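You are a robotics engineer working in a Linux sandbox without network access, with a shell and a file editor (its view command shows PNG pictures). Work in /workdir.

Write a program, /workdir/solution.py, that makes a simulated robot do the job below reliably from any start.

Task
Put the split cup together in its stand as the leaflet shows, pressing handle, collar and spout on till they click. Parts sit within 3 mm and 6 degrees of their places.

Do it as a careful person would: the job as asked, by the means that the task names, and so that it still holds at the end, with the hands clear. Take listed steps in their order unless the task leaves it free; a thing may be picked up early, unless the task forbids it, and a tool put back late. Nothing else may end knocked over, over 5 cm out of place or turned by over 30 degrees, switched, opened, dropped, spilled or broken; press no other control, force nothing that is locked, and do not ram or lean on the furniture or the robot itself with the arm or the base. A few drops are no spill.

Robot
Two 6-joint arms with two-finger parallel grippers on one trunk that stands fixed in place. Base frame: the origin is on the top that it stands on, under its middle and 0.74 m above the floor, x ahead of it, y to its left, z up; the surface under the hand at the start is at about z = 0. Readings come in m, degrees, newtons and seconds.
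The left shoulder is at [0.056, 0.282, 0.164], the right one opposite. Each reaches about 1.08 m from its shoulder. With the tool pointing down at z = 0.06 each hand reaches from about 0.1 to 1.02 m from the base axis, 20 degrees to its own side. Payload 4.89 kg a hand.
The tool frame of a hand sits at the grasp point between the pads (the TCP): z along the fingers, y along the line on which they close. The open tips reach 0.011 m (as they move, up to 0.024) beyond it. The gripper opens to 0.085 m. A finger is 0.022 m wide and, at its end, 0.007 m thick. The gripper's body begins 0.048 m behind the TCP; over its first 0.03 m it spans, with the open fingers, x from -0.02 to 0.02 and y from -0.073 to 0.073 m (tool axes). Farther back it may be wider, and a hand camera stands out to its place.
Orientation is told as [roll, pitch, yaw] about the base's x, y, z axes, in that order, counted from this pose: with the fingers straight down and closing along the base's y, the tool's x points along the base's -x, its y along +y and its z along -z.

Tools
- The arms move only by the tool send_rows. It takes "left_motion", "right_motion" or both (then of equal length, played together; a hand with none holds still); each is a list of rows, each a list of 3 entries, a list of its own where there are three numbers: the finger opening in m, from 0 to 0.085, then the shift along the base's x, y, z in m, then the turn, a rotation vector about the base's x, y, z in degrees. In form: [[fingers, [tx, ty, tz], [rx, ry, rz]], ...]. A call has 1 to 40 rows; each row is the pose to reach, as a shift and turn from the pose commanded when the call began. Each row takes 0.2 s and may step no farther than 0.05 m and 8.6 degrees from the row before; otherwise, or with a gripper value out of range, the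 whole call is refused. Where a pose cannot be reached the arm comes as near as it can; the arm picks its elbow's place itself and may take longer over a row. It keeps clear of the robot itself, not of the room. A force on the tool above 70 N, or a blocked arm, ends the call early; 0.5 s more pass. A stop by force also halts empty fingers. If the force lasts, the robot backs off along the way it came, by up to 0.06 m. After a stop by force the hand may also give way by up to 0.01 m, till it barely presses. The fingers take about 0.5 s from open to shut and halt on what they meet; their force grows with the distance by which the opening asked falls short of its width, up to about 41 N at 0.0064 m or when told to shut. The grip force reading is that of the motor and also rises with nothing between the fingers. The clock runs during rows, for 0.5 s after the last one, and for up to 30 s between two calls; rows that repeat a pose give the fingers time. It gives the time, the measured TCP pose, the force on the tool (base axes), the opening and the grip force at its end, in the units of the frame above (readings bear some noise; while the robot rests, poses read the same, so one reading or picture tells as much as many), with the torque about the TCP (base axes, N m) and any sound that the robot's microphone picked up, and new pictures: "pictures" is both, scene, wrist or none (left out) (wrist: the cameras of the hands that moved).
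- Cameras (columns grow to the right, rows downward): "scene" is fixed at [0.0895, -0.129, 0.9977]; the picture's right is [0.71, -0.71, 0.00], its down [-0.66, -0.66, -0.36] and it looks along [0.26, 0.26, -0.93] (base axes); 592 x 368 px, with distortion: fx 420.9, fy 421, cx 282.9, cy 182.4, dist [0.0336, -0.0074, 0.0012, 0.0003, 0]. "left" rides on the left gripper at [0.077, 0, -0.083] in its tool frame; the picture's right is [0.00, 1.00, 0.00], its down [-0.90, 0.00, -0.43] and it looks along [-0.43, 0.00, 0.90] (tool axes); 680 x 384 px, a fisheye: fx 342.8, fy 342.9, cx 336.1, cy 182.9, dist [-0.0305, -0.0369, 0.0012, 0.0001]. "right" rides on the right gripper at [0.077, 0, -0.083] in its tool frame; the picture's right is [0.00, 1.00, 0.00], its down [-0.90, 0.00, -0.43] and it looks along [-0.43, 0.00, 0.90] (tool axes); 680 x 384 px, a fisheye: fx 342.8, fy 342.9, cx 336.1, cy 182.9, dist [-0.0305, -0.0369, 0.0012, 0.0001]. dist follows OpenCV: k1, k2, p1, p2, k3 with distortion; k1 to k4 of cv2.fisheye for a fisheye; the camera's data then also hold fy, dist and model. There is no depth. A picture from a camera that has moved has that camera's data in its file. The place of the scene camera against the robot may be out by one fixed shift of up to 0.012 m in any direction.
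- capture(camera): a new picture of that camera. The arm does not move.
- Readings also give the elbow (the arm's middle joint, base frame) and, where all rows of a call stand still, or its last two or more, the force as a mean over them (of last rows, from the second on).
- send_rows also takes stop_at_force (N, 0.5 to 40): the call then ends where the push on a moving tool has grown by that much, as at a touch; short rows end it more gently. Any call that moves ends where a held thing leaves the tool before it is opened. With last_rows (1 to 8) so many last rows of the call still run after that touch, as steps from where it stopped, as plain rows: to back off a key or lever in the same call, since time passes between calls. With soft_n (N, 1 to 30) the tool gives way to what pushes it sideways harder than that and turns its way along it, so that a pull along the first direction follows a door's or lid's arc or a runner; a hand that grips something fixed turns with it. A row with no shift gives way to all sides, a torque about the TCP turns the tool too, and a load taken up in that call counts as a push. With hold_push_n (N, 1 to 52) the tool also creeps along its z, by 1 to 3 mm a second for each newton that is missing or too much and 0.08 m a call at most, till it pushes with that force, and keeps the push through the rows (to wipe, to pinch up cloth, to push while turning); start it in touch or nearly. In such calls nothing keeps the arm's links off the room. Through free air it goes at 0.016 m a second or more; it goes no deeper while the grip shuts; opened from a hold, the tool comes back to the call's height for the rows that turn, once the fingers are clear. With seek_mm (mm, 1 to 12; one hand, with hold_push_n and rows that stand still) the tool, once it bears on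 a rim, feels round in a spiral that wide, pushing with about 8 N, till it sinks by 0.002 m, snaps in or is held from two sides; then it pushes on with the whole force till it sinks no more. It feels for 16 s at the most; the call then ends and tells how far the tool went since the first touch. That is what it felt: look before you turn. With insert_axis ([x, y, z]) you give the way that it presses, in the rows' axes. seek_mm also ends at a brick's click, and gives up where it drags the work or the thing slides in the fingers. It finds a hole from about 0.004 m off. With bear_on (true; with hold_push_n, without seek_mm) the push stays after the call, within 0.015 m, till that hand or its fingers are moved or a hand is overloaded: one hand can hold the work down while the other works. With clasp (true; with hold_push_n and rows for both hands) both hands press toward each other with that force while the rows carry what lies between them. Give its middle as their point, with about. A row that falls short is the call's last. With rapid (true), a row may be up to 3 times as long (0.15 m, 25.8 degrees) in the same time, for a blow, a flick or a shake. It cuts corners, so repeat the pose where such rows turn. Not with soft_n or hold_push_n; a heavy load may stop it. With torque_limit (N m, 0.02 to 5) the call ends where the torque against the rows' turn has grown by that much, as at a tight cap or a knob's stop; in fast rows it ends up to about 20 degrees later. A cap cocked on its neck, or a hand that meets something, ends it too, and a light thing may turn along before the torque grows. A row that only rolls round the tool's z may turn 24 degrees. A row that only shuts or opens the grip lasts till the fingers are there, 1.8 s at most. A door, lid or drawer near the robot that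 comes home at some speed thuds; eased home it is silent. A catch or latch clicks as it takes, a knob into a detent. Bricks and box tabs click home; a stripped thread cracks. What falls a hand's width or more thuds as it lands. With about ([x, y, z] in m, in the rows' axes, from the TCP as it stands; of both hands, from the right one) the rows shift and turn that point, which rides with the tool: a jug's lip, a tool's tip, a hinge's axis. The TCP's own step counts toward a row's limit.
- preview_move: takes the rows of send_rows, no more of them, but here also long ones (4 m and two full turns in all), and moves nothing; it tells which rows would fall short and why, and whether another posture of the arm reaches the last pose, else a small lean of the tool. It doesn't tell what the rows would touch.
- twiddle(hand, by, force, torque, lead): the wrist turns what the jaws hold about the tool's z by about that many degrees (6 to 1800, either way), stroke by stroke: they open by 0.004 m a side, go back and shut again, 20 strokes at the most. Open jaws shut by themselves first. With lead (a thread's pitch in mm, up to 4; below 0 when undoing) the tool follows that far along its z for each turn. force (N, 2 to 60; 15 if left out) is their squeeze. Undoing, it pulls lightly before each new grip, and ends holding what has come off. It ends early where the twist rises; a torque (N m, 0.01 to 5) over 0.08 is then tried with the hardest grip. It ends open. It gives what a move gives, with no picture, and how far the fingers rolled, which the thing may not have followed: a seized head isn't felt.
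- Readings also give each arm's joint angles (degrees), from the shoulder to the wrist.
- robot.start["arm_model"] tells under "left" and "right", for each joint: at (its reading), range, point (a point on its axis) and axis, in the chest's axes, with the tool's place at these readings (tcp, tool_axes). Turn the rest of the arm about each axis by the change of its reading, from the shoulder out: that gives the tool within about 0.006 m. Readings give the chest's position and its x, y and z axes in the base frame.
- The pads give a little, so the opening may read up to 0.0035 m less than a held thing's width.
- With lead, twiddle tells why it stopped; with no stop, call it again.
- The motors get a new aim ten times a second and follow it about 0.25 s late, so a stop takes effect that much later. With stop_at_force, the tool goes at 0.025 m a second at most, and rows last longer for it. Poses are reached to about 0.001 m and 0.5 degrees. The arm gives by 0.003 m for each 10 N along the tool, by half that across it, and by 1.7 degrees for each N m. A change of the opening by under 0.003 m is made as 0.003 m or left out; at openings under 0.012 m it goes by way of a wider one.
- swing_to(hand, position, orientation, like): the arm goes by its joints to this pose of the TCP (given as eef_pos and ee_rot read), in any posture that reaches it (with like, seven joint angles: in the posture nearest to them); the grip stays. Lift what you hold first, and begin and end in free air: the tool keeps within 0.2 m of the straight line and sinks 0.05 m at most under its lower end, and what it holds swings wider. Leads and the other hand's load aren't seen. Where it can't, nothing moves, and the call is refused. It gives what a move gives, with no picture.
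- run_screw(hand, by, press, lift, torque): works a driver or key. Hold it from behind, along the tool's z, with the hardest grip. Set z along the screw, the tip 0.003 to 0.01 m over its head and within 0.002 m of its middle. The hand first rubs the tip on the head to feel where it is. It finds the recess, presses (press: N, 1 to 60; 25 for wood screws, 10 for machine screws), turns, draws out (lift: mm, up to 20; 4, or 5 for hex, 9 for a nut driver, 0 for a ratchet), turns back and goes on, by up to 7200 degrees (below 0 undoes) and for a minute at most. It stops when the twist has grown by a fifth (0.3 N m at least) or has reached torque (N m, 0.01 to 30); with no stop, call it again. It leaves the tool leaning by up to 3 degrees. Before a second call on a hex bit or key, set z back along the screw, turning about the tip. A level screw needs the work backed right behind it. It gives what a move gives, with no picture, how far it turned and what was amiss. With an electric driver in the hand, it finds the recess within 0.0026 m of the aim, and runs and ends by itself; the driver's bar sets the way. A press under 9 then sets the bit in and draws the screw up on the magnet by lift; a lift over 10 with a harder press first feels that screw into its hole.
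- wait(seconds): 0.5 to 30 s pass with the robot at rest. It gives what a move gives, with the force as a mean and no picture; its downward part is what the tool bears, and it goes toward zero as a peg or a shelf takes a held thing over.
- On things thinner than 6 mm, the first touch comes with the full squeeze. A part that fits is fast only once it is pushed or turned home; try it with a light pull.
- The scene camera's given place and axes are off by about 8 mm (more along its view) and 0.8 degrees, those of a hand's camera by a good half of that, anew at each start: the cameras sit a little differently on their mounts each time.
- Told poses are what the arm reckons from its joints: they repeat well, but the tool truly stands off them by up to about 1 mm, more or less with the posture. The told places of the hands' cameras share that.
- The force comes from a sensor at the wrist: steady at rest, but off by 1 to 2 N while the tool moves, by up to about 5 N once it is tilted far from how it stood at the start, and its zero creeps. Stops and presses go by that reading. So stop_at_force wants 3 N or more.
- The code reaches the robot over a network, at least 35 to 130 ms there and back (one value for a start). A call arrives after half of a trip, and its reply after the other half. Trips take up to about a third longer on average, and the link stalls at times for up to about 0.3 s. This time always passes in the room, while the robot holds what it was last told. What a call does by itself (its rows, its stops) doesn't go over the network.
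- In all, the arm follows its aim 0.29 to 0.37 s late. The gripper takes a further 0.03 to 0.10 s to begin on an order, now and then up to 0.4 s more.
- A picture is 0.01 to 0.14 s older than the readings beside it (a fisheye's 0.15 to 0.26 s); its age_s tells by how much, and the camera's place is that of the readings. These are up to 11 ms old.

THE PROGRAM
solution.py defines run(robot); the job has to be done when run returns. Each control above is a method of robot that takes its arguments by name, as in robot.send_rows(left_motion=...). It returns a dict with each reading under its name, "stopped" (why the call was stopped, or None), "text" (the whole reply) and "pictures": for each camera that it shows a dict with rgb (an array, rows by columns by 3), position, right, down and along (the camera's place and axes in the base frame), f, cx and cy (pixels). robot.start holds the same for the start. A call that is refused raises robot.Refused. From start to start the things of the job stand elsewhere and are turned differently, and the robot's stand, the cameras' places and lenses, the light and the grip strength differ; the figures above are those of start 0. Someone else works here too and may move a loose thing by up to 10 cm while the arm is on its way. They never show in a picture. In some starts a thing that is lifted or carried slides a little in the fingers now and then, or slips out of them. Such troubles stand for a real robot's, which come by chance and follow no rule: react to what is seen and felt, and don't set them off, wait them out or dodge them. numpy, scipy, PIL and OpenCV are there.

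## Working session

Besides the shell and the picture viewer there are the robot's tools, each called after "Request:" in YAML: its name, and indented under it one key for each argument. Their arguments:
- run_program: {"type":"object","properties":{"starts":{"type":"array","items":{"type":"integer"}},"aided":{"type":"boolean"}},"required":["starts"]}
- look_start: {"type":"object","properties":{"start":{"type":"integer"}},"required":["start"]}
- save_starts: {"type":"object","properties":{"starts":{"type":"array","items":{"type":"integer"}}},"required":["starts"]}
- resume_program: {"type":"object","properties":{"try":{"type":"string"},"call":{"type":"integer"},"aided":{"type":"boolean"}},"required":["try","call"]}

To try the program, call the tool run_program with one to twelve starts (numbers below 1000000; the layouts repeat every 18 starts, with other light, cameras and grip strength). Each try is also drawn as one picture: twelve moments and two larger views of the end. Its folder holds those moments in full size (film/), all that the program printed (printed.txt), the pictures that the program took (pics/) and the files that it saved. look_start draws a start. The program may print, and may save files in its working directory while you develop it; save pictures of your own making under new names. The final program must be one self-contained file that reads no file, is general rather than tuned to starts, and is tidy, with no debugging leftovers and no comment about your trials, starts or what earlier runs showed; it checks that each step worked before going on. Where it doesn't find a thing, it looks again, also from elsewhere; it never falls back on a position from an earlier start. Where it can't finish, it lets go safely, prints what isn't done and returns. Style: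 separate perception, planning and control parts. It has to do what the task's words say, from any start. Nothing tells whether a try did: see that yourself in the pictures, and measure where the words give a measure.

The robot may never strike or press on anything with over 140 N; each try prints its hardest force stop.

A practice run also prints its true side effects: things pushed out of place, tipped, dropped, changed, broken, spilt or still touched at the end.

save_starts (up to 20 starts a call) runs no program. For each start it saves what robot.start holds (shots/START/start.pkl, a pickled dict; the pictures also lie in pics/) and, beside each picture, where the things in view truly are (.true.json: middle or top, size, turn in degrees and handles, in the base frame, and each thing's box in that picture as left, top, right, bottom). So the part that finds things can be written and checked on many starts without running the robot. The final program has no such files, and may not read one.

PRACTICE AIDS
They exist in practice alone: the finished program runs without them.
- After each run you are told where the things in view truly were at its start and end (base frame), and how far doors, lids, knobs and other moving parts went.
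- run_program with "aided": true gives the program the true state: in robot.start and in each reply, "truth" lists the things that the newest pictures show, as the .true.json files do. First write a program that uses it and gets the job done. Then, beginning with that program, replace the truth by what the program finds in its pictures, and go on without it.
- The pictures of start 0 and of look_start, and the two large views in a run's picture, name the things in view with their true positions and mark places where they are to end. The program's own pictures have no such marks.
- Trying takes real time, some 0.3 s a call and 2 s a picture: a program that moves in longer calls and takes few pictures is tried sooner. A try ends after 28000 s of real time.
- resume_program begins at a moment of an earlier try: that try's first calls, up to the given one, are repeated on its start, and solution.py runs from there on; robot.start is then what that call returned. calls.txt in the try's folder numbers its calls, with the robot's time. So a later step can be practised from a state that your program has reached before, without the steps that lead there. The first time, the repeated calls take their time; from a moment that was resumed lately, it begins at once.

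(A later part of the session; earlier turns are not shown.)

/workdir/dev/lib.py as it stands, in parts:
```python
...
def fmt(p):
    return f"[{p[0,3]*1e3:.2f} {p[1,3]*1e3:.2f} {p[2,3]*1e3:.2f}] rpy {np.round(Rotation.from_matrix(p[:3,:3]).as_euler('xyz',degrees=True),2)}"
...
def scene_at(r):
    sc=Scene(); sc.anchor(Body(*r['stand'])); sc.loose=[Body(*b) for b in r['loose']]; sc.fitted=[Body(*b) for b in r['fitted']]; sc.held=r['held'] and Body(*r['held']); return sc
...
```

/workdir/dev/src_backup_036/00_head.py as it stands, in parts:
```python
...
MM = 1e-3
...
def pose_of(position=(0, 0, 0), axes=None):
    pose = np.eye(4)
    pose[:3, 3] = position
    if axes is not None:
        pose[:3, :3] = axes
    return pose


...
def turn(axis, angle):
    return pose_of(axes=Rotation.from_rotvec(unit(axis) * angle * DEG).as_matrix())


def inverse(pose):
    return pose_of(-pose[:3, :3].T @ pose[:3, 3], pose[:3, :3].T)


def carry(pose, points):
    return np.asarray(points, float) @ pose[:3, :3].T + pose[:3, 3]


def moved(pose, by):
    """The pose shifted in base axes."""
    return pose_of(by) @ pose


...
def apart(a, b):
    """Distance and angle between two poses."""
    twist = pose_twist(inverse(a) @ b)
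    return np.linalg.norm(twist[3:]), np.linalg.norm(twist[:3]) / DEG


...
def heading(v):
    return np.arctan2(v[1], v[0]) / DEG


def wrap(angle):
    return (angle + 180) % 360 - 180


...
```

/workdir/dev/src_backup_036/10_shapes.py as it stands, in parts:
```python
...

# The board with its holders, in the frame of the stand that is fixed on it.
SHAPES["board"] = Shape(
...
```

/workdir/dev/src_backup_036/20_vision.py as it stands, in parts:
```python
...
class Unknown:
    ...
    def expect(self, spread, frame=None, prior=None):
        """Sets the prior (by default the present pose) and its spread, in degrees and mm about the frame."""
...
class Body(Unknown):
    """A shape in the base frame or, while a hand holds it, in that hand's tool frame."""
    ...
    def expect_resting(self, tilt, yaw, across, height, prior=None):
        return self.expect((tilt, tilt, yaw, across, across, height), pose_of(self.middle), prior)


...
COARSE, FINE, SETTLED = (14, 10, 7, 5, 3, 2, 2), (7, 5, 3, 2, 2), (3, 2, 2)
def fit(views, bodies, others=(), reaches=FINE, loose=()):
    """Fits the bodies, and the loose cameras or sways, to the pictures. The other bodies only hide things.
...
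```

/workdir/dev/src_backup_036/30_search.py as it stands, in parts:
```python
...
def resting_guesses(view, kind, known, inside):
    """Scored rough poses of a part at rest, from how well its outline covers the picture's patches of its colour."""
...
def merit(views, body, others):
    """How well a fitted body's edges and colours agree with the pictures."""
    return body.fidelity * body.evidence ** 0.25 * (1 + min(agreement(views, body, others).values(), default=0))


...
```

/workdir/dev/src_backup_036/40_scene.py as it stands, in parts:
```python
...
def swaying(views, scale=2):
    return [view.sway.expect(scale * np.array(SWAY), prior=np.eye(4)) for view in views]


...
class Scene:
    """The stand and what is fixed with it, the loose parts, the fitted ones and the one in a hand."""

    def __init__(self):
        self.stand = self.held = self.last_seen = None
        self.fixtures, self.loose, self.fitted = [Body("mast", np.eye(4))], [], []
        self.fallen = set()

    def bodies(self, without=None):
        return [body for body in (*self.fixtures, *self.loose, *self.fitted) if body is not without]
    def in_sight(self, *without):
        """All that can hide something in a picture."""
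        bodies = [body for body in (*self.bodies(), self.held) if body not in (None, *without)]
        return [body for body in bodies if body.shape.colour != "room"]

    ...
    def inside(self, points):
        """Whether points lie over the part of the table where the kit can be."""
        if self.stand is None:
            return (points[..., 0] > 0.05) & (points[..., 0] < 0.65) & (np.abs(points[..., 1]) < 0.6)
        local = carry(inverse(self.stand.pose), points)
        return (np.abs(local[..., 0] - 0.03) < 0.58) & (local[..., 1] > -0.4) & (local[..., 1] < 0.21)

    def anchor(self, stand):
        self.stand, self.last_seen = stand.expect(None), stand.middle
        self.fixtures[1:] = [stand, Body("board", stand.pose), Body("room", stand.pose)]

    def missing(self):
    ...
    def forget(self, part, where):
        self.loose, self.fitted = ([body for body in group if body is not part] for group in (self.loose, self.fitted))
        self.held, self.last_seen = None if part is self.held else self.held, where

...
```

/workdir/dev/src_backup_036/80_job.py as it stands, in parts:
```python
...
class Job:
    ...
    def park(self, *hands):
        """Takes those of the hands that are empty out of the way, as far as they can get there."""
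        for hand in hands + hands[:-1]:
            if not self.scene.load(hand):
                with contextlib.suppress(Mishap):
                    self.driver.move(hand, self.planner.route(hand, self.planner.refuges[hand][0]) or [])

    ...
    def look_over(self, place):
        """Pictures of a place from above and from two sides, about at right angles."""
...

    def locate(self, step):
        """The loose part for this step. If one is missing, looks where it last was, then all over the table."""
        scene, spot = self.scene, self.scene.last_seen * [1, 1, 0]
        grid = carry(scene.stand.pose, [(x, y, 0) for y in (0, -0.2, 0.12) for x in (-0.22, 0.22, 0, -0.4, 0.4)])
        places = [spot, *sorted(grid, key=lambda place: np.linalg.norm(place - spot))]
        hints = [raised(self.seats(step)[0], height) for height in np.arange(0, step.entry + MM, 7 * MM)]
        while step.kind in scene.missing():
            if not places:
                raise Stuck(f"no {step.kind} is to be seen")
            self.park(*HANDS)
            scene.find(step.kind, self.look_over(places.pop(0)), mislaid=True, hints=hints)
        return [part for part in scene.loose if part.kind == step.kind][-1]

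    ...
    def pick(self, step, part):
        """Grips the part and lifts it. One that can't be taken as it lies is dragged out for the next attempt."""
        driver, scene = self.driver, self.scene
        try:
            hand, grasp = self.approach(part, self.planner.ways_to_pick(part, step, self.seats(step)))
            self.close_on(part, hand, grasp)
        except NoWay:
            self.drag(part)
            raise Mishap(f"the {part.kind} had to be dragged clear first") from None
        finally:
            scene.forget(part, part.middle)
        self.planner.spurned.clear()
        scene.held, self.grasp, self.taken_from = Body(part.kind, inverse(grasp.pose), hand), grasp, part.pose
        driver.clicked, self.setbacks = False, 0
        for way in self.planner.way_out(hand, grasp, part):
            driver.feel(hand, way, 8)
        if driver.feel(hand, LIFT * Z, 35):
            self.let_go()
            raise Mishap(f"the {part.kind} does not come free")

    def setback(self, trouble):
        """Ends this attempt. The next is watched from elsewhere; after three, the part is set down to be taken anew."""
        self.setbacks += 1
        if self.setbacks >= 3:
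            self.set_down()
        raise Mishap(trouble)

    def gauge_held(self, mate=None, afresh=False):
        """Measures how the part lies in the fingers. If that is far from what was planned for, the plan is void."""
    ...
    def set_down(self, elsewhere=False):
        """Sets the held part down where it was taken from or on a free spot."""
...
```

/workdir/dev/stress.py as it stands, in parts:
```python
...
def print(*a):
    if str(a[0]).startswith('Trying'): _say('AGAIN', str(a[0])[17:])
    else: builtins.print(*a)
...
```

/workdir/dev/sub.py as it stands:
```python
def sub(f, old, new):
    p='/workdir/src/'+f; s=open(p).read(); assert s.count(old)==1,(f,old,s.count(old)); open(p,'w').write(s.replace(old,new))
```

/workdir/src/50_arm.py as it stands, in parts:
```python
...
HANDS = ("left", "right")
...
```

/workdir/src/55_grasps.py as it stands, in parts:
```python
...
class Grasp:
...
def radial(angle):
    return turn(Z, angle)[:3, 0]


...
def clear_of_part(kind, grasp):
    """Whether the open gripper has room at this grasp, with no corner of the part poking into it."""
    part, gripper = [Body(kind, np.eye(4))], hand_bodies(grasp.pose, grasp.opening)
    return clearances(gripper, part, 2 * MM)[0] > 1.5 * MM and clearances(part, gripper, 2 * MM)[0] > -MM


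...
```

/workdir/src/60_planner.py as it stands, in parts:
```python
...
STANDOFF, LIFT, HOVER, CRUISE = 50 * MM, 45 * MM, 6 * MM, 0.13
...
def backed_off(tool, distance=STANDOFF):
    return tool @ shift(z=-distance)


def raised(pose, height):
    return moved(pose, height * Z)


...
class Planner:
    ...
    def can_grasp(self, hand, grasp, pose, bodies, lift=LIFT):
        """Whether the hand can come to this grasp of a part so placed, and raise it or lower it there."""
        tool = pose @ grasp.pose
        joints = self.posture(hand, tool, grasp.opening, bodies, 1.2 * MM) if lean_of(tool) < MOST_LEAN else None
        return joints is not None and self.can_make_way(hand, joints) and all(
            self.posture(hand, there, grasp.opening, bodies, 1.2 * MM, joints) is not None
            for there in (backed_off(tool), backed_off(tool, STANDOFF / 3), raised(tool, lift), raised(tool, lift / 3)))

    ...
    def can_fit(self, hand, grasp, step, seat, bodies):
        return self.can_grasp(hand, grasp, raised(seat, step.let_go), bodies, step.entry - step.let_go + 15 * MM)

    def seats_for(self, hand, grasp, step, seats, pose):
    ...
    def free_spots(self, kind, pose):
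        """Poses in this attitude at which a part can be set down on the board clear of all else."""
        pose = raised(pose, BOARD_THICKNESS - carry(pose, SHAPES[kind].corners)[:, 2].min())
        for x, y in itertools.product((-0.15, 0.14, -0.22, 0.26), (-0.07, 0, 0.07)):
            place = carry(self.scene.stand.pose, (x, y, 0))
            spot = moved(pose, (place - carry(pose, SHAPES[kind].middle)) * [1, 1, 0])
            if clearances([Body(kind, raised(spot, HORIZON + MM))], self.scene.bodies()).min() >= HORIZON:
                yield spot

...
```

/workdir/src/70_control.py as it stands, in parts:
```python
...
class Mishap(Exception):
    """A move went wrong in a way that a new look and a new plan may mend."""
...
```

```bash
cd /workdir && cat > dev/m.py <<'EOF'
exec(open('/workdir/dev/sub.py').read())
S='40_scene.py'
sub(S,'''    """The stand and what is fixed with it, the loose parts, the fitted ones and the one in a hand."""''','''    """The stand and what lies round it, the loose parts, the fitted ones and the one in a hand."""''')
sub(S,"        self.stand = self.held = self.last_seen = None\n","        self.stand = self.board = self.held = self.last_seen = None\n")
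sub(S,'''        if self.stand is None:
''','''        if self.board is None:
''')
sub(S,"carry(inverse(self.stand.pose), points)","carry(inverse(self.board.pose), points)")
sub(S,'''        self.stand, self.last_seen = stand.expect(None), stand.middle
        self.fixtures[1:] = [stand, Body("board", stand.pose), Body("room", stand.pose)]
''','''        self.stand, self.board, self.last_seen = stand.expect(None), Body("board", stand.pose), stand.middle
        self.fixtures[1:] = [stand, self.board, Body("room", stand.pose)]

    def follow_stand(self, views):
        """If the pictures show that the stand has been shifted, notes that for it and for all that it carries."""
        old, around = self.stand.pose, self.in_sight(self.stand, *self.fitted)

        def tried_at(pose):
            yaw = wrap(2 * heading((inverse(old) @ pose)[:3, 0])) / 2
            pose = moved(old @ turn(Z, yaw), (pose - old)[:3, 3] * [1, 1, 0])
            load = [Body(part.kind, pose @ inverse(old) @ part.pose) for part in self.fitted]
            trial = Body("stand", pose).expect_resting(0.05, 5, 8, 0.2)
            fit(views, [trial], around + load, COARSE, swaying(views, 1))
            return merit(views, trial, around + load) * (trial.support > 0.45), trial.pose

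        guesses = sorted((guess for view in views for guess in resting_guesses(view, "stand", around, self.inside)),
                         key=lambda guess: -guess[0])
        worth, pose = max(map(tried_at, [old] + [pose for _, pose in guesses[:8]]), key=lambda trial: trial[0])
        if worth > 0 and np.any(np.array(apart(old, pose)) > (2.5 * MM, 2)):
            self.stand.pose, way = pose, pose @ inverse(old)
            for part in self.fitted:
                part.pose, part.seat = way @ part.pose, way @ part.seat
''')
sub('10_shapes.py',"# The board with its holders, in the frame of the stand that is fixed on it.","# The board with its holders, in the frame of the stand as it is set out on it.")
P='60_planner.py'
sub(P,"carry(self.scene.stand.pose, (x, y, 0))","carry(self.scene.board.pose, (x, y, 0))")
sub(P,'''        return self.can_grasp(hand, grasp, raised(seat, step.let_go), bodies, step.entry - step.let_go + 15 * MM)
''','''        """Whether the hand can lower the part into the seat, and then back off till its fingers are free to shut."""
        return (self.can_grasp(hand, grasp, raised(seat, step.let_go), bodies, step.entry - step.let_go + 15 * MM)
                and clear_of_part(step.kind, Grasp(backed_off(grasp.pose, STANDOFF - 7 * MM), 0.0, 0.0)))
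''')
J='80_job.py'
sub(J,"grid = carry(scene.stand.pose,","grid = carry(scene.board.pose,")
sub(J,'''    def locate(self, step):
''','''    def check_stand(self):
        """Looks whether the stand is still where it was."""
        self.park(*HANDS)
        self.scene.follow_stand(self.look_over(self.scene.stand.middle))

    def locate(self, step):
''')
sub(J,'''            self.set_down()
        raise Mishap(trouble)
''','''            self.set_down()
            self.check_stand()
        raise Mishap(trouble)
''')
sub(J,'''            scene.forget(part, part.middle)
            raise

''','''            scene.forget(part, part.middle)
            self.check_stand()
            raise

''')
EOF
python3 dev/m.py; cat > dev/m.py <<'EOF'
exec(open('/workdir/dev/lib.py').read())
import time
rng=np.random.default_rng(0)
rec,cams,V=load('runs/040_start147')
for k,r in rec:
    if k=='find' and len(r['args'][1])==3:
        sc=scene_at(r)
        for b in sc.fitted: b.seat=b.pose
        t=time.time(); sc.follow_stand([V[x[1]] for x in r['args'][1]]); print([x[1] for x in r['args'][1]],fmt(sc.stand.pose),fmt(sc.fitted[0].pose),'%.1fs'%(time.time()-t))
for d in ('runs/035_start141','runs/035_start139'):
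  rec,cams,V=load(d)
  for k,r in rec:
    if k=='gauge_placed':
        sc=scene_at(r); true=sc.stand.pose.copy(); m=sc.stand.middle
        way=pose_of(m+rng.choice([0,.006,.03,.07])*radial(rng.uniform(0,360)))@turn(Z,rng.choice([0,0,8,-25]))@pose_of(-m)
        sc.stand.pose=way@true
        for b in sc.fitted: b.pose=b.seat=way@b.pose
        t=time.time(); sc.follow_stand([V[x[1]] for x in r['args'][1]]); a=apart(sc.stand.pose,true); b=apart(way@true,true)
        print(r['args'][0][1][0],'off %.0f mm %.0f deg ->  %.1f mm %.1f deg'%(b[0]/MM,b[1],a[0]/MM,a[1]),'%.1fs'%(time.time()-t))
EOF
python3 dev/m.py
```

```text
[23, 24, 25] [342.97 39.77 23.43] rpy [ -0.04   0.01 -91.31] [343.00 39.85 23.61] rpy [ -0.07   0.   -91.26] 3.5s
[36, 37, 38] [342.66 39.50 23.34] rpy [ -0.05   0.02 -91.3 ] [342.55 39.30 23.35] rpy [ -0.05   0.02 -91.45] 3.4s
[46, 47, 48] [343.01 39.04 23.36] rpy [ -0.04   0.02 -91.3 ] [343.53 39.13 23.35] rpy [ -0.04   0.01 -91.3 ] 3.6s
[56, 57, 58] [342.91 39.08 23.33] rpy [ -0.04   0.02 -91.33] [343.50 39.22 23.33] rpy [ -0.05   0.02 -91.34] 3.5s
[66, 67, 68] [343.03 38.95 23.36] rpy [ -0.04   0.02 -91.32] [343.88 38.83 23.35] rpy [ -0.05   0.01 -91.32] 3.6s
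cup off 70 mm 8 deg ->  0.2 mm 0.0 deg 2.9s
long divider off 6 mm 0 deg ->  0.5 mm 0.1 deg 3.0s
medium divider off 0 mm 25 deg ->  0.4 mm 0.0 deg 2.6s
medium divider off 30 mm 8 deg ->  0.5 mm 0.0 deg 2.7s
short divider off 30 mm 8 deg ->  0.7 mm 0.1 deg 3.0s
short divider off 6 mm 25 deg ->  0.7 mm 0.0 deg 2.8s
handle off 6 mm 25 deg ->  1.2 mm 0.0 deg 2.5s
collar off 70 mm 8 deg ->  0.5 mm 0.0 deg 3.1s
spout off 0 mm 25 deg ->  0.3 mm 0.1 deg 3.0s
lid off 0 mm 0 deg ->  0.0 mm 0.0 deg 2.8s
cup off 6 mm 0 deg ->  1.1 mm 0.0 deg 2.5s
long divider off 0 mm 8 deg ->  0.3 mm 0.0 deg 2.9s
medium divider off 6 mm 8 deg ->  0.4 mm 0.1 deg 3.0s
medium divider off 6 mm 25 deg ->  0.5 mm 0.1 deg 3.2s
short divider off 6 mm 8 deg ->  0.6 mm 0.0 deg 3.0s
short divider off 70 mm 8 deg ->  0.3 mm 0.0 deg 3.0s
handle off 70 mm 0 deg ->  0.6 mm 0.0 deg 2.8s
collar off 70 mm 8 deg ->  679.9 mm 89.5 deg 2.5s
spout off 6 mm 0 deg ->  0.7 mm 0.0 deg 3.0s
lid off 0 mm 25 deg ->  0.5 mm 0.0 deg 3.0s
```

```bash
cd /workdir; ls src dev | head -100; wc -l src/*.py; grep -n "follow_stand\|check_stand" -r src
```

```text
dev:
ba.py
base.py
build.py
cam.py
colours.py
crop.py
d1.py
d10.py
d2.py
d3.py
d4.py
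d5.py
d6.py
d7.py
d8.py
d9.py
drop.py
emu.py
emu2.sh
inside.py
key.py
leaf0.png
leaf1.png
leaf2.png
leaf3.png
lib.py
m.py
meas.py
mont.py
mount_left.npy
p1.py
p2.py
peek.py
photo.py
pk.py
reg.py
s.sh
s0.png
s1.png
sheet.png
sheet.py
sheet2.png
solution_022.py
solution_025.py
solution_031.py
solution_036.py
src_010
src_014
src_backup_021
src_backup_022
src_backup_024
src_backup_029
src_backup_031
src_backup_036
st.py
stress.py
sub.py
t1.py
t2.py
t3.py
tail.py
upto.py
w.py
why.py

src:
00_head.py
10_shapes.py
20_vision.py
30_search.py
40_scene.py
50_arm.py
55_grasps.py
60_planner.py
70_control.py
80_job.py
   233 src/00_head.py
   131 src/10_shapes.py
   292 src/20_vision.py
   237 src/30_search.py
   148 src/40_scene.py
    92 src/50_arm.py
   172 src/55_grasps.py
   387 src/60_planner.py
   152 src/70_control.py
   432 src/80_job.py
  2276 total
src/80_job.py:108:    def check_stand(self):
src/80_job.py:111:        self.scene.follow_stand(self.look_over(self.scene.stand.middle))
src/80_job.py:200:            self.check_stand()
src/80_job.py:384:            self.check_stand()
src/40_scene.py:66:    def follow_stand(self, views):
```

```bash
cd /workdir; cat src/40_scene.py; cat src/80_job.py
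```

```text
# ======================================================================================
# Perception, part 3: what is known of the scene
# ======================================================================================

KIT = ("cup", "collar", "handle", "spout", "lid", "long divider", "medium divider", "medium divider",
       "short divider", "short divider")


def swaying(views, scale=2):
    return [view.sway.expect(scale * np.array(SWAY), prior=np.eye(4)) for view in views]


def squared(plate):
    """A held plate's pose, turned flat against the pads and set midway between them."""
    axes = plate.pose[:3, :3]
    closing = max([*axes.T, *-axes.T], key=lambda axis: axis @ Y)
    attitude = pose_of(axes=Rotation.align_vectors([Y], [closing])[0].as_matrix() @ axes)
    return centred(plate.shape, attitude, plate.middle * [1, 0, 1])


def best_start(kind, hand, poses, views, others, spread, frame):
    """Fits a part from each of the poses and returns the best fit. The first pose is favoured."""
    trials = [Body(kind, pose, hand).expect(spread, frame) for pose in poses]
    for trial in trials:
        fit(views, [trial], others, COARSE)
    merits = [merit(views, trial, others) for trial in trials]
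    merits[0] *= 1.1
    return trials[int(np.argmax(merits))].pose


class Scene:
    """The stand and what lies round it, the loose parts, the fitted ones and the one in a hand."""

    def __init__(self):
        self.stand = self.board = self.held = self.last_seen = None
        self.fixtures, self.loose, self.fitted = [Body("mast", np.eye(4))], [], []
        self.fallen = set()

    def bodies(self, without=None):
        return [body for body in (*self.fixtures, *self.loose, *self.fitted) if body is not without]

    def in_sight(self, *without):
        """All that can hide something in a picture."""
        bodies = [body for body in (*self.bodies(), self.held) if body not in (None, *without)]
        return [body for body in bodies if body.shape.colour != "room"]

    def load(self, hand):
        return self.held if self.held and self.held.hand == hand else None

    def mate(self, kind):
        return next(body for body in (self.stand, *self.fitted) if body.kind == kind)

    def inside(self, points):
        """Whether points lie over the part of the table where the kit can be."""
        if self.board is None:
            return (points[..., 0] > 0.05) & (points[..., 0] < 0.65) & (np.abs(points[..., 1]) < 0.6)
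        local = carry(inverse(self.board.pose), points)
        return (np.abs(local[..., 0] - 0.03) < 0.58) & (local[..., 1] > -0.4) & (local[..., 1] < 0.21)

    def anchor(self, stand):
        self.stand, self.board, self.last_seen = stand.expect(None), Body("board", stand.pose), stand.middle
        self.fixtures[1:] = [stand, self.board, Body("room", stand.pose)]

    def follow_stand(self, views):
        """If the pictures show that the stand has been shifted, notes that for it and for all that it carries."""
        old, around = self.stand.pose, self.in_sight(self.stand, *self.fitted)

        def tried_at(pose):
            yaw = wrap(2 * heading((inverse(old) @ pose)[:3, 0])) / 2
            pose = moved(old @ turn(Z, yaw), (pose - old)[:3, 3] * [1, 1, 0])
            load = [Body(part.kind, pose @ inverse(old) @ part.pose) for part in self.fitted]
            trial = Body("stand", pose).expect_resting(0.05, 5, 8, 0.2)
            fit(views, [trial], around + load, COARSE, swaying(views, 1))
            return merit(views, trial, around + load) * (trial.support > 0.45), trial.pose

        guesses = sorted((guess for view in views for guess in resting_guesses(view, "stand", around, self.inside)),
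                         key=lambda guess: -guess[0])
        worth, pose = max(map(tried_at, [old] + [pose for _, pose in guesses[:8]]), key=lambda trial: trial[0])
        if worth > 0 and np.any(np.array(apart(old, pose)) > (2.5 * MM, 2)):
            self.stand.pose, way = pose, pose @ inverse(old)
            for part in self.fitted:
                part.pose, part.seat = way @ part.pose, way @ part.seat

    def missing(self):
        known = Counter(body.kind for body in (*self.loose, *self.fitted, self.held) if body)
        return list((Counter(KIT) - known).elements())

    def find(self, kind, views, **options):
        """Adds a part of this kind to the loose ones, if the pictures show one that isn't known yet."""
        part = search(kind, views, self.in_sight(), self.inside, **options)
        if part is not None:
            corners = carry(part.pose, part.shape.corners)
            sunk = min(body.shape.clearance(carry(inverse(body.pose), corners), np.zeros(len(corners)), 0)
                       for body in self.fixtures)
            part.pose = moved(part.pose, -sunk * Z)
            part.views = [view for view in views if shows(view, part, self.in_sight())]
            self.loose.append(part)

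    def forget(self, part, where):
        self.loose, self.fitted = ([body for body in group if body is not part] for group in (self.loose, self.fitted))
        self.held, self.last_seen = None if part is self.held else self.held, where

    def track(self, part, view):
        """Brings a part at rest up to date from a new picture. Returns False if that shows it isn't there."""
        others = self.in_sight(part, self.held)
        if hidden(view, part, others):
            return True
        trial = Body(part.kind, part.pose).expect_resting(1.5, 2, 2.5, 1)
        fit([view], [trial], others, FINE)
        if trial.support < 0.4 or not shows(view, trial, others):
            return False
        earlier = [old for old in part.views[-3:] if shows(old, trial, others)]
        part.pose, part.views = trial.pose, earlier + [view]
        fit(part.views, [part.expect_resting(2, 3, 3, 1.5)], others, FINE, swaying(earlier, 1))
        return True

    def gauge_held(self, views, mate=None, afresh=False):
        """Measures the held part, and the part that takes it, against the stand. Returns whether it was seen.

        Afresh, it also tries the poses into which the part may have slid in the fingers.
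        """
        held, spread, pads = self.held, (1.5, 4, 1.5, 3, 1, 3), shift(z=15 * MM)
        if "divider" in held.kind:
            held.pose, spread = squared(held), (0.6, 4, 0.3, 3, 0.6, 3)
        if afresh:
            slid = [shift(z=drop * MM) @ pads @ turn(Y, angle) @ inverse(pads) @ held.pose
                    for drop in (0, 7) for angle in (0, -9, 9, -20, 20, -33, 33, -48, 48, -65, 65)]
            held.pose = best_start(held.kind, held.hand, slid, views, self.in_sight(held), spread, pads)
        bodies = [held.expect(spread, pads)] + ([self.stand] if mate else [])
        if mate not in (None, self.stand):
            bodies.append(mate.expect_resting(0.15, 1.2, 1, 0.3, mate.seat))
        fit(views, bodies, self.in_sight(*bodies), COARSE, swaying(views) if mate else [])
        seen = held.support > 0.4 and held.evidence > 15
        if seen and (held.kind == "cup" or afresh and held.kind in self.fallen):
            held.pose = likelier_pose(held, views, self.in_sight(held))
        return seen

    def gauge_placed(self, part, views):
        """A part that was let go over its seat, as the pictures show it there or on the way down, or None."""
        others, highest = self.in_sight(part), (part.pose - part.seat)[2, 3] + 3 * MM
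        starts = [moved(part.seat, height * Z) for height in np.arange(0, highest, 7 * MM)]
        pose = best_start(part.kind, None, starts, views, others, (2, 2, 2, 1.5, 1.5, 4), pose_of(part.middle))
        found = Body(part.kind, pose).expect_resting(2, 2, 1.5, 4)
        fit(views, [found, self.stand], self.in_sight(part, self.stand), FINE, swaying(views))
        coloured = agreement(views, found, others).get(part.shape.colour, 0) > 0.4
        return found if coloured and found.support > 0.25 and found.evidence > 15 else None


# ======================================================================================
# The job
# ======================================================================================

NUDGES = [np.zeros(3)] + [reach * MM * radial(angle + 45 * ring) for ring, reach in enumerate((0.9, 1.6))
                          for angle in (90, 270, 0, 180)]
ATTEMPTS = 15


class Job:
    def __init__(self, robot):
        self.driver, self.scene = Driver(robot), Scene()
        self.cameras = {hand: Camera(robot.start["pictures"][hand], hand, self.driver.tool(hand)) for hand in HANDS}
        self.planner = Planner(self.driver, self.scene, self.cameras)
        self.to_do, self.unheard = list(LEAFLET), []
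        self.grasp = self.taken_from = None
        self.just_fell, self.setbacks = False, 0

    # ---- getting about ----

    def park(self, *hands):
        """Takes those of the hands that are empty out of the way, as far as they can get there."""
        for hand in hands + hands[:-1]:
            if not self.scene.load(hand):
                with contextlib.suppress(Mishap):
                    self.driver.move(hand, self.planner.route(hand, self.planner.refuges[hand][0]) or [])

    def travel(self, hand, *postures):
        """Takes the arm to the first posture, with the other arm out of the way of all of them."""
        legs = None if any(joints is None for joints in postures) else self.planner.trip(hand, *postures)
        if legs is None:
            raise NoWay(f"there is no clear way for the {hand} arm")
        for mover, route in legs:
            self.driver.move(mover, route)

    def travel_to(self, hand, *tools):
        self.travel(hand, *map(self.driver.arms[hand].solve, tools))

    # ---- looking ----

    def look(self, *hands, balance=False):
        pictures = self.driver.pictures(hands)
        tools, gaps = ({hand: read(hand) for hand in HANDS} for read in (self.driver.tool, self.driver.gap))
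        for hand, rgb in zip(hands, pictures) if balance else ():
            self.cameras[hand].balance(rgb)
        return [View(self.cameras[hand], rgb, tools, gaps) for hand, rgb in zip(hands, pictures)]

    def open_wide(self, hand):
        if self.driver.opening[hand] < WIDE:
            self.driver.fingers(hand, WIDE)

    def look_from(self, hand, target, azimuth, slant, distance, **options):
        """A list with the picture from there, or an empty one if the hand can't get there."""
        try:
            self.travel(hand, self.planner.lookout(hand, target, azimuth, slant, distance))
        except Mishap:
            return []
        self.open_wide(hand)
        return self.look(hand, **options)

    def look_over(self, place):
        """Pictures of a place from above and from two sides, about at right angles."""
        views, azimuths = [], []
        for slant, distance in ((0, 0.36), (35, 0.3), (35, 0.3)):
            for hand, azimuth in self.planner.bearings(place):
                if all(50 < abs(wrap(azimuth - earlier)) < 130 for earlier in azimuths):
                    seen = self.look_from(hand, place, azimuth, slant, distance)
                    if seen:
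                        views, azimuths = views + seen, [azimuth] * (slant > 0)
                        break
        return views

    def watch(self, hand, tools, shape, pose):
        """Brings the hand's camera to where it sees a part that the other hand works on."""
        postures = self.planner.watching(hand, tools, self.driver.gap(OTHER[hand]), shape, pose)
        for joints in postures[3 * self.setbacks:] + postures[:3 * self.setbacks]:
            route = self.planner.route(hand, joints)
            if route is not None:
                self.driver.move(hand, route)
                return self.open_wide(hand)

    def survey(self):
        """Finds the stand, calibrates both cameras on it, and finds the parts."""
        sides = ((1, "left"), (-1, "right"))
        for x, y in ((0.31, 0.22), (0.36, 0.08), (0.45, 0.3), (0.22, 0.1)):
            views = [view for side, hand in sides
                     for view in self.look_from(hand, np.array([x, side * y, 0]), 0, 0, 0.42, balance=True)]
            found = [search("stand", [view], [], self.scene.inside) for view in views]
            stand = max(filter(None, found), key=lambda body: body.support, default=None)
            if stand is not None:
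                break
        else:
            raise Stuck("the stand is not to be seen")
        self.scene.anchor(stand)
        for side, hand in sides:
            for azimuth, slant, distance in ((90, 20, 0.3), (160, -5, 0.3), (45, 42, 0.27)):
                tries = (self.look_from(hand, stand.middle + side * 0.04 * Y, side * (swing - azimuth), slant, distance)
                         for swing in (0, -15, 15, -30, 30))
                views += next(filter(None, tries), [])
            self.park(hand)
        calibrate(views, stand, self.scene.inside)
        self.scene.anchor(stand)
        for kind in KIT:
            self.scene.find(kind, views)

    def check_stand(self):
        """Looks whether the stand is still where it was."""
        self.park(*HANDS)
        self.scene.follow_stand(self.look_over(self.scene.stand.middle))

    def locate(self, step):
        """The loose part for this step. If one is missing, looks where it last was, then all over the table."""
        scene, spot = self.scene, self.scene.last_seen * [1, 1, 0]
        grid = carry(scene.board.pose, [(x, y, 0) for y in (0, -0.2, 0.12) for x in (-0.22, 0.22, 0, -0.4, 0.4)])
        places = [spot, *sorted(grid, key=lambda place: np.linalg.norm(place - spot))]
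        hints = [raised(self.seats(step)[0], height) for height in np.arange(0, step.entry + MM, 7 * MM)]
        while step.kind in scene.missing():
            if not places:
                raise Stuck(f"no {step.kind} is to be seen")
            self.park(*HANDS)
            scene.find(step.kind, self.look_over(places.pop(0)), mislaid=True, hints=hints)
        return [part for part in scene.loose if part.kind == step.kind][-1]

    # ---- taking hold ----

    def seats(self, step):
        return [self.scene.mate(step.mate).pose @ seat for seat in step.seats]

    def held_pose(self):
        return self.driver.tool(self.scene.held.hand) @ self.scene.held.pose

    def close_on(self, part, hand, grasp):
        """Goes in from the standoff and grips the part."""
        driver, tool = self.driver, part.pose @ grasp.pose
        driver.move(hand, [backed_off(tool, 40 * MM), backed_off(tool, 28 * MM)], 10 * MM)
        met = driver.feel(hand, (tool - driver.aim[hand])[:3, 3], 8)
        if not met or apart(driver.tool(hand), tool)[0] < 2.5 * MM:
            driver.grip(hand)
            if driver.holds(hand) and -4.5 * MM < driver.gap(hand) - grasp.width < 3 * MM:
                return
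            driver.fingers(hand, grasp.opening)
        driver.back_off(hand)
        raise Mishap(f"the fingers did not get hold of the {part.kind}")

    def reach_for(self, part, ways):
        """Takes a hand to the standoff of the first of these grasps that it can get to. A tried grasp is less liked."""
        for hand, grasp in ways:
            self.planner.spurned[hand, grasp] += 0.5
            self.driver.opening[hand] = grasp.opening
            with contextlib.suppress(NoWay):
                self.travel_to(hand, backed_off(part.pose @ grasp.pose), part.pose @ grasp.pose)
                return hand, grasp
        raise NoWay(f"there is no way to take the {part.kind}")

    def approach(self, part, ways):
        """Reaches for a part at rest and makes sure of its pose from close by."""
        hand, grasp = self.reach_for(part, ways)
        if not self.scene.track(part, *self.look(hand)):
            raise Mishap(f"the {part.kind} is not seen where it was")
        return hand, grasp

    def drag(self, part):
        """Draws a part to a freer place, with the fingertips on top of it."""
        driver, ways = self.driver, self.planner.ways_to_drag(part)
        hand, touch = self.approach(part, ways)
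        tool = part.pose @ touch.pose
        driver.move(hand, [backed_off(tool, 30 * MM), tool], 8 * MM)
        if driver.feel(hand, -10 * MM * Z, 4, 2 * MM):
            driver.wipe(hand, ways[hand, touch], 5)
            part.pose = moved(part.pose, ways[hand, touch])
        driver.back_off(hand)

    def pick(self, step, part):
        """Grips the part and lifts it. One that can't be taken as it lies is dragged out for the next attempt."""
        driver, scene = self.driver, self.scene
        try:
            hand, grasp = self.approach(part, self.planner.ways_to_pick(part, step, self.seats(step)))
            self.close_on(part, hand, grasp)
        except NoWay:
            self.drag(part)
            raise Mishap(f"the {part.kind} had to be dragged clear first") from None
        finally:
            scene.forget(part, part.middle)
        self.planner.spurned.clear()
        scene.held, self.grasp, self.taken_from = Body(part.kind, inverse(grasp.pose), hand), grasp, part.pose
        driver.clicked, self.setbacks = False, 0
        for way in self.planner.way_out(hand, grasp, part):
            driver.feel(hand, way, 8)
        if driver.feel(hand, LIFT * Z, 35):
            self.let_go()
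            raise Mishap(f"the {part.kind} does not come free")

    def setback(self, trouble):
        """Ends this attempt. The next is watched from elsewhere; after three, the part is set down to be taken anew."""
        self.setbacks += 1
        if self.setbacks >= 3:
            self.set_down()
            self.check_stand()
        raise Mishap(trouble)

    def gauge_held(self, mate=None, afresh=False):
        """Measures how the part lies in the fingers. If that is far from what was planned for, the plan is void."""
        scene, views = self.scene, self.look(*HANDS)
        held, before = scene.held, scene.held.pose
        if not self.driver.holds(held.hand):
            raise Mishap("the part slipped out of the fingers")
        if not (scene.gauge_held(views, mate, afresh) or not afresh and scene.gauge_held(views, mate, True)):
            held.pose = before
            self.setback(f"the {held.kind} can't be made out in the hand")
        self.grasp = replace(self.grasp, pose=inverse(held.pose))
        if apart(before, held.pose)[1] > 10:
            raise Mishap(f"the {held.kind} lies otherwise in the fingers than was planned for")
        if mate and mate.support < 0.18:
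            self.setback(f"the {mate.kind} is not seen in its place")

    def hand_over(self, step):
        """Passes the held part to the other hand, which takes it by where it can be fitted."""
        driver, scene = self.driver, self.scene
        giver, taker, kind = scene.held.hand, OTHER[scene.held.hand], scene.held.kind
        plans = self.planner.handovers(giver, self.grasp, step, self.seats(step), scene.bodies())
        for plan in itertools.islice(plans, 4):
            with contextlib.suppress(NoWay):
                self.travel_to(giver, plan.pose @ self.grasp.pose)
                self.reach_for(Body(kind, self.held_pose()), [(taker, plan.grasp)])
                break
        else:
            self.set_down(elsewhere=True)
            raise Mishap(f"there is no way to pass the {kind} to the other hand")
        self.gauge_held(afresh=True)
        part = Body(kind, self.held_pose())
        scene.track(part, *self.look(taker))
        self.close_on(part, taker, plan.grasp)
        scene.held = Body(kind, inverse(plan.grasp.pose), taker)
        driver.fingers(giver, self.grasp.opening)
        self.grasp = plan.grasp
        driver.back_off(giver)
        self.park(giver)

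    def let_go(self):
        """Opens the fingers and draws back."""
        held = self.scene.held
        self.scene.forget(held, carry(self.held_pose(), held.shape.middle))
        self.driver.fingers(held.hand, self.grasp.opening)
        self.driver.back_off(held.hand)

    def set_down(self, elsewhere=False):
        """Sets the held part down where it was taken from or on a free spot."""
        held, bodies = self.scene.held, self.scene.bodies()
        spots = [spot for pose in (self.taken_from, self.held_pose())
                 for spot in self.planner.free_spots(held.kind, pose)]
        for pose in [*spots, self.taken_from] if elsewhere else [self.taken_from, *spots]:
            if self.planner.can_grasp(held.hand, self.grasp, pose, bodies):
                with contextlib.suppress(NoWay):
                    self.travel_to(held.hand, raised(pose @ self.grasp.pose, LIFT), pose @ self.grasp.pose)
                    break
        self.driver.feel(held.hand, -self.driver.tool(held.hand)[2, 3] * Z, 4)
        self.scene.fallen.add(held.kind)
        self.let_go()

    # ---- fitting ----

    def line_up(self, step, seat, nudge, afresh):
        """Brings the held part in line with its seat, just over what takes it. Returns the seat as now seen."""
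        driver, held = self.driver, self.scene.held
        for _ in range(4):
            self.gauge_held(self.scene.mate(step.mate), afresh)
            pose, afresh = self.held_pose(), False
            seat = nearest_seat(step, self.seats(step), pose)
            distance, angle = apart(raised(seat, step.entry + HOVER), pose)
            if distance < 1.5 * MM and angle < 1:
                break
            approach = [raised(seat, step.entry + HOVER + rise) @ inverse(held.pose) for rise in (3 * MM, 0)]
            driver.move(held.hand, approach, 5 * MM)
        ready = raised(seat @ pose_of(nudge), step.entry + 3 * MM) @ inverse(held.pose)
        driver.trim(held.hand, ready, carry(inverse(ready), raised(seat, step.entry)[:3, 3]))
        return seat

    def lower(self, step, seat):
        """Feels the held part down, and round about where it catches. Returns whether it got in."""
        driver, hand = self.driver, self.scene.held.hand

        def height():
            return off_seat(step, seat, self.held_pose())[0]

        if not driver.feel(hand, -min(10 * MM, height() - step.let_go) * Z, 6, 1.5 * MM):
            driver.feel(hand, -(height() - step.let_go + 2 * MM * (not step.let_go)) * Z, 6, 3 * MM)
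        if not step.let_go and height() > step.deep_enough:
            driver.seek(hand)
        aside = off_seat(step, seat, self.held_pose())[1]
        return height() <= step.deep_enough and aside < 8 * MM and driver.holds(hand)

    def insert(self, step, seat):
        """Puts the held part into its seat, trying round about if it catches on the way in."""
        driver, held, hover = self.driver, self.scene.held, step.entry + HOVER
        over, inside = (raised(seat, height) @ inverse(held.pose) for height in (hover + 9 * MM, step.let_go))
        self.travel_to(held.hand, over, inside)
        self.watch(OTHER[held.hand], [over, inside, backed_off(over)], held.shape, raised(seat, hover))
        for k, nudge in enumerate(NUDGES):
            seat = self.line_up(step, seat, nudge, afresh=k == 0)
            if self.lower(step, seat):
                return
            height = off_seat(step, seat, self.held_pose())[0]
            driver.move(held.hand, [raised(driver.aim[held.hand], hover - height)], 5 * MM)
        self.setback(f"the {held.kind} does not go in")

    def press(self, step, part, forces):
        """Pushes the part down with the fingertips, ever harder, till it clicks. Returns whether it is felt home.

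        It is only pushed while it is felt at a height that it can have in its seat.
        """
        driver, choice = self.driver, self.planner.choose_press(part)
        if choice is None:
            return False
        hand, press = choice
        tool, home, driver.opening[hand] = part.pose @ press.pose, part.seat @ press.pose, press.opening

        def felt_under(highest):
            return met and -7 * MM < (driver.tool(hand) - home)[2, 3] < highest

        self.travel_to(hand, backed_off(tool, 30 * MM), tool)
        driver.move(hand, [backed_off(tool, 15 * MM)], 10 * MM)
        met = driver.feel(hand, (home - driver.aim[hand])[:3, 3] - 3 * MM * Z, 5, 2 * MM)
        for force in forces:
            if felt_under(step.let_go + 3.5 * MM) and not driver.clicked:
                driver.push(hand, force)
        is_home = felt_under(2 * MM)
        driver.back_off(hand)
        return is_home

    def seen_home(self, step, part):
        """Looks, if need be from more sides, whether a part that was let go sits in its seat."""
        scene = self.scene
        found = scene.gauge_placed(part, self.look(*HANDS)) or scene.gauge_placed(part, self.look_over(part.middle))
        home = found is not None and is_in(step, [part.seat], found.pose, 2.5 * MM)
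        part.pose = found.pose if home else part.pose
        return home

    def settle(self, step, part):
        """Sees to it that a part that lies in or over its seat goes right home: by ear, by sight or else by touch."""
        for _ in range(2):
            if step.clicks and not self.driver.clicked:
                self.press(step, part, (20, 35, 50))
        if not self.seen_home(step, part):
            if not (self.driver.clicked if step.clicks else self.press(step, part, (10,))):
                raise Mishap(f"the {step.kind} does not go home")
            part.pose = part.seat
        if step.clicks and not self.driver.clicked:
            self.unheard.append(step.kind)

    def bring_in(self, step):
        """Brings the held part into its seat, by way of the other hand if need be, and lets go. Returns its pose."""
        scene = self.scene
        for _ in range(2):
            seats = self.planner.seats_for(scene.held.hand, self.grasp, step, self.seats(step), self.held_pose())
            for seat in itertools.islice(seats, 3):
                with contextlib.suppress(NoWay):
                    self.insert(step, seat)
                    pose = self.held_pose()
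                    self.let_go()
                    return pose
            self.hand_over(step)
        raise Mishap(f"there is no way to bring the {step.kind} to its place")

    def fit_part(self, step):
        """Carries the step on from where it stands."""
        scene = self.scene
        if scene.held is None:
            part, just_fell, self.just_fell = self.locate(step), self.just_fell, False
            if is_in(step, self.seats(step), part.pose, step.deep_enough if just_fell else 2.5 * MM):
                scene.forget(part, part.middle)
            else:
                self.pick(step, part)
        pose = self.bring_in(step) if scene.held else part.pose
        seat = self.seats(step)[0]
        part = Body(step.kind, raised(seat, max(0, off_seat(step, seat, pose)[0])))
        part.seat = seat
        scene.fitted.append(part)
        try:
            self.settle(step, part)
        except Mishap:
            scene.forget(part, part.middle)
            self.check_stand()
            raise

    def take_stock(self):
        """After a mishap: notes a part that has fallen, and takes the empty hands out of the way."""
        held = self.scene.held
        self.driver.rest()
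        if held and not self.driver.holds(held.hand):
            self.scene.forget(held, carry(self.held_pose(), held.shape.middle))
            self.scene.fallen.add(held.kind)
            self.just_fell = True
            self.driver.fingers(held.hand, self.grasp.opening)
        self.park(*HANDS)

    def work(self):
        self.survey()
        while self.to_do:
            for _ in range(ATTEMPTS):
                try:
                    self.fit_part(self.to_do[0])
                    break
                except Mishap as mishap:
                    print(f"Trying again, as {mishap}.")
                    self.take_stock()
            else:
                raise Stuck(f"the {self.to_do[0].kind} could not be fitted")
            self.to_do.pop(0)

    def finish(self):
        """Lets go safely and takes the hands clear."""
        with contextlib.suppress(Mishap):
            self.take_stock()
            if self.scene.held:
                self.set_down()
        self.park(*HANDS)


def run(robot):
    job = Job(robot)
    try:
        job.work()
    except (Mishap, Stuck) as trouble:
        print(f"Stopped, as {trouble}.")
    except (ArithmeticError, LookupError, ValueError) as error:
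        print(f"Stopped, as a calculation failed: {error!r}.")
    job.finish()
    if job.unheard:
        print("In place, but not heard to click: " + ", ".join(job.unheard))
    print("Not fitted: " + ", ".join(step.kind for step in job.to_do) if job.to_do else "The cup is put together.")
```

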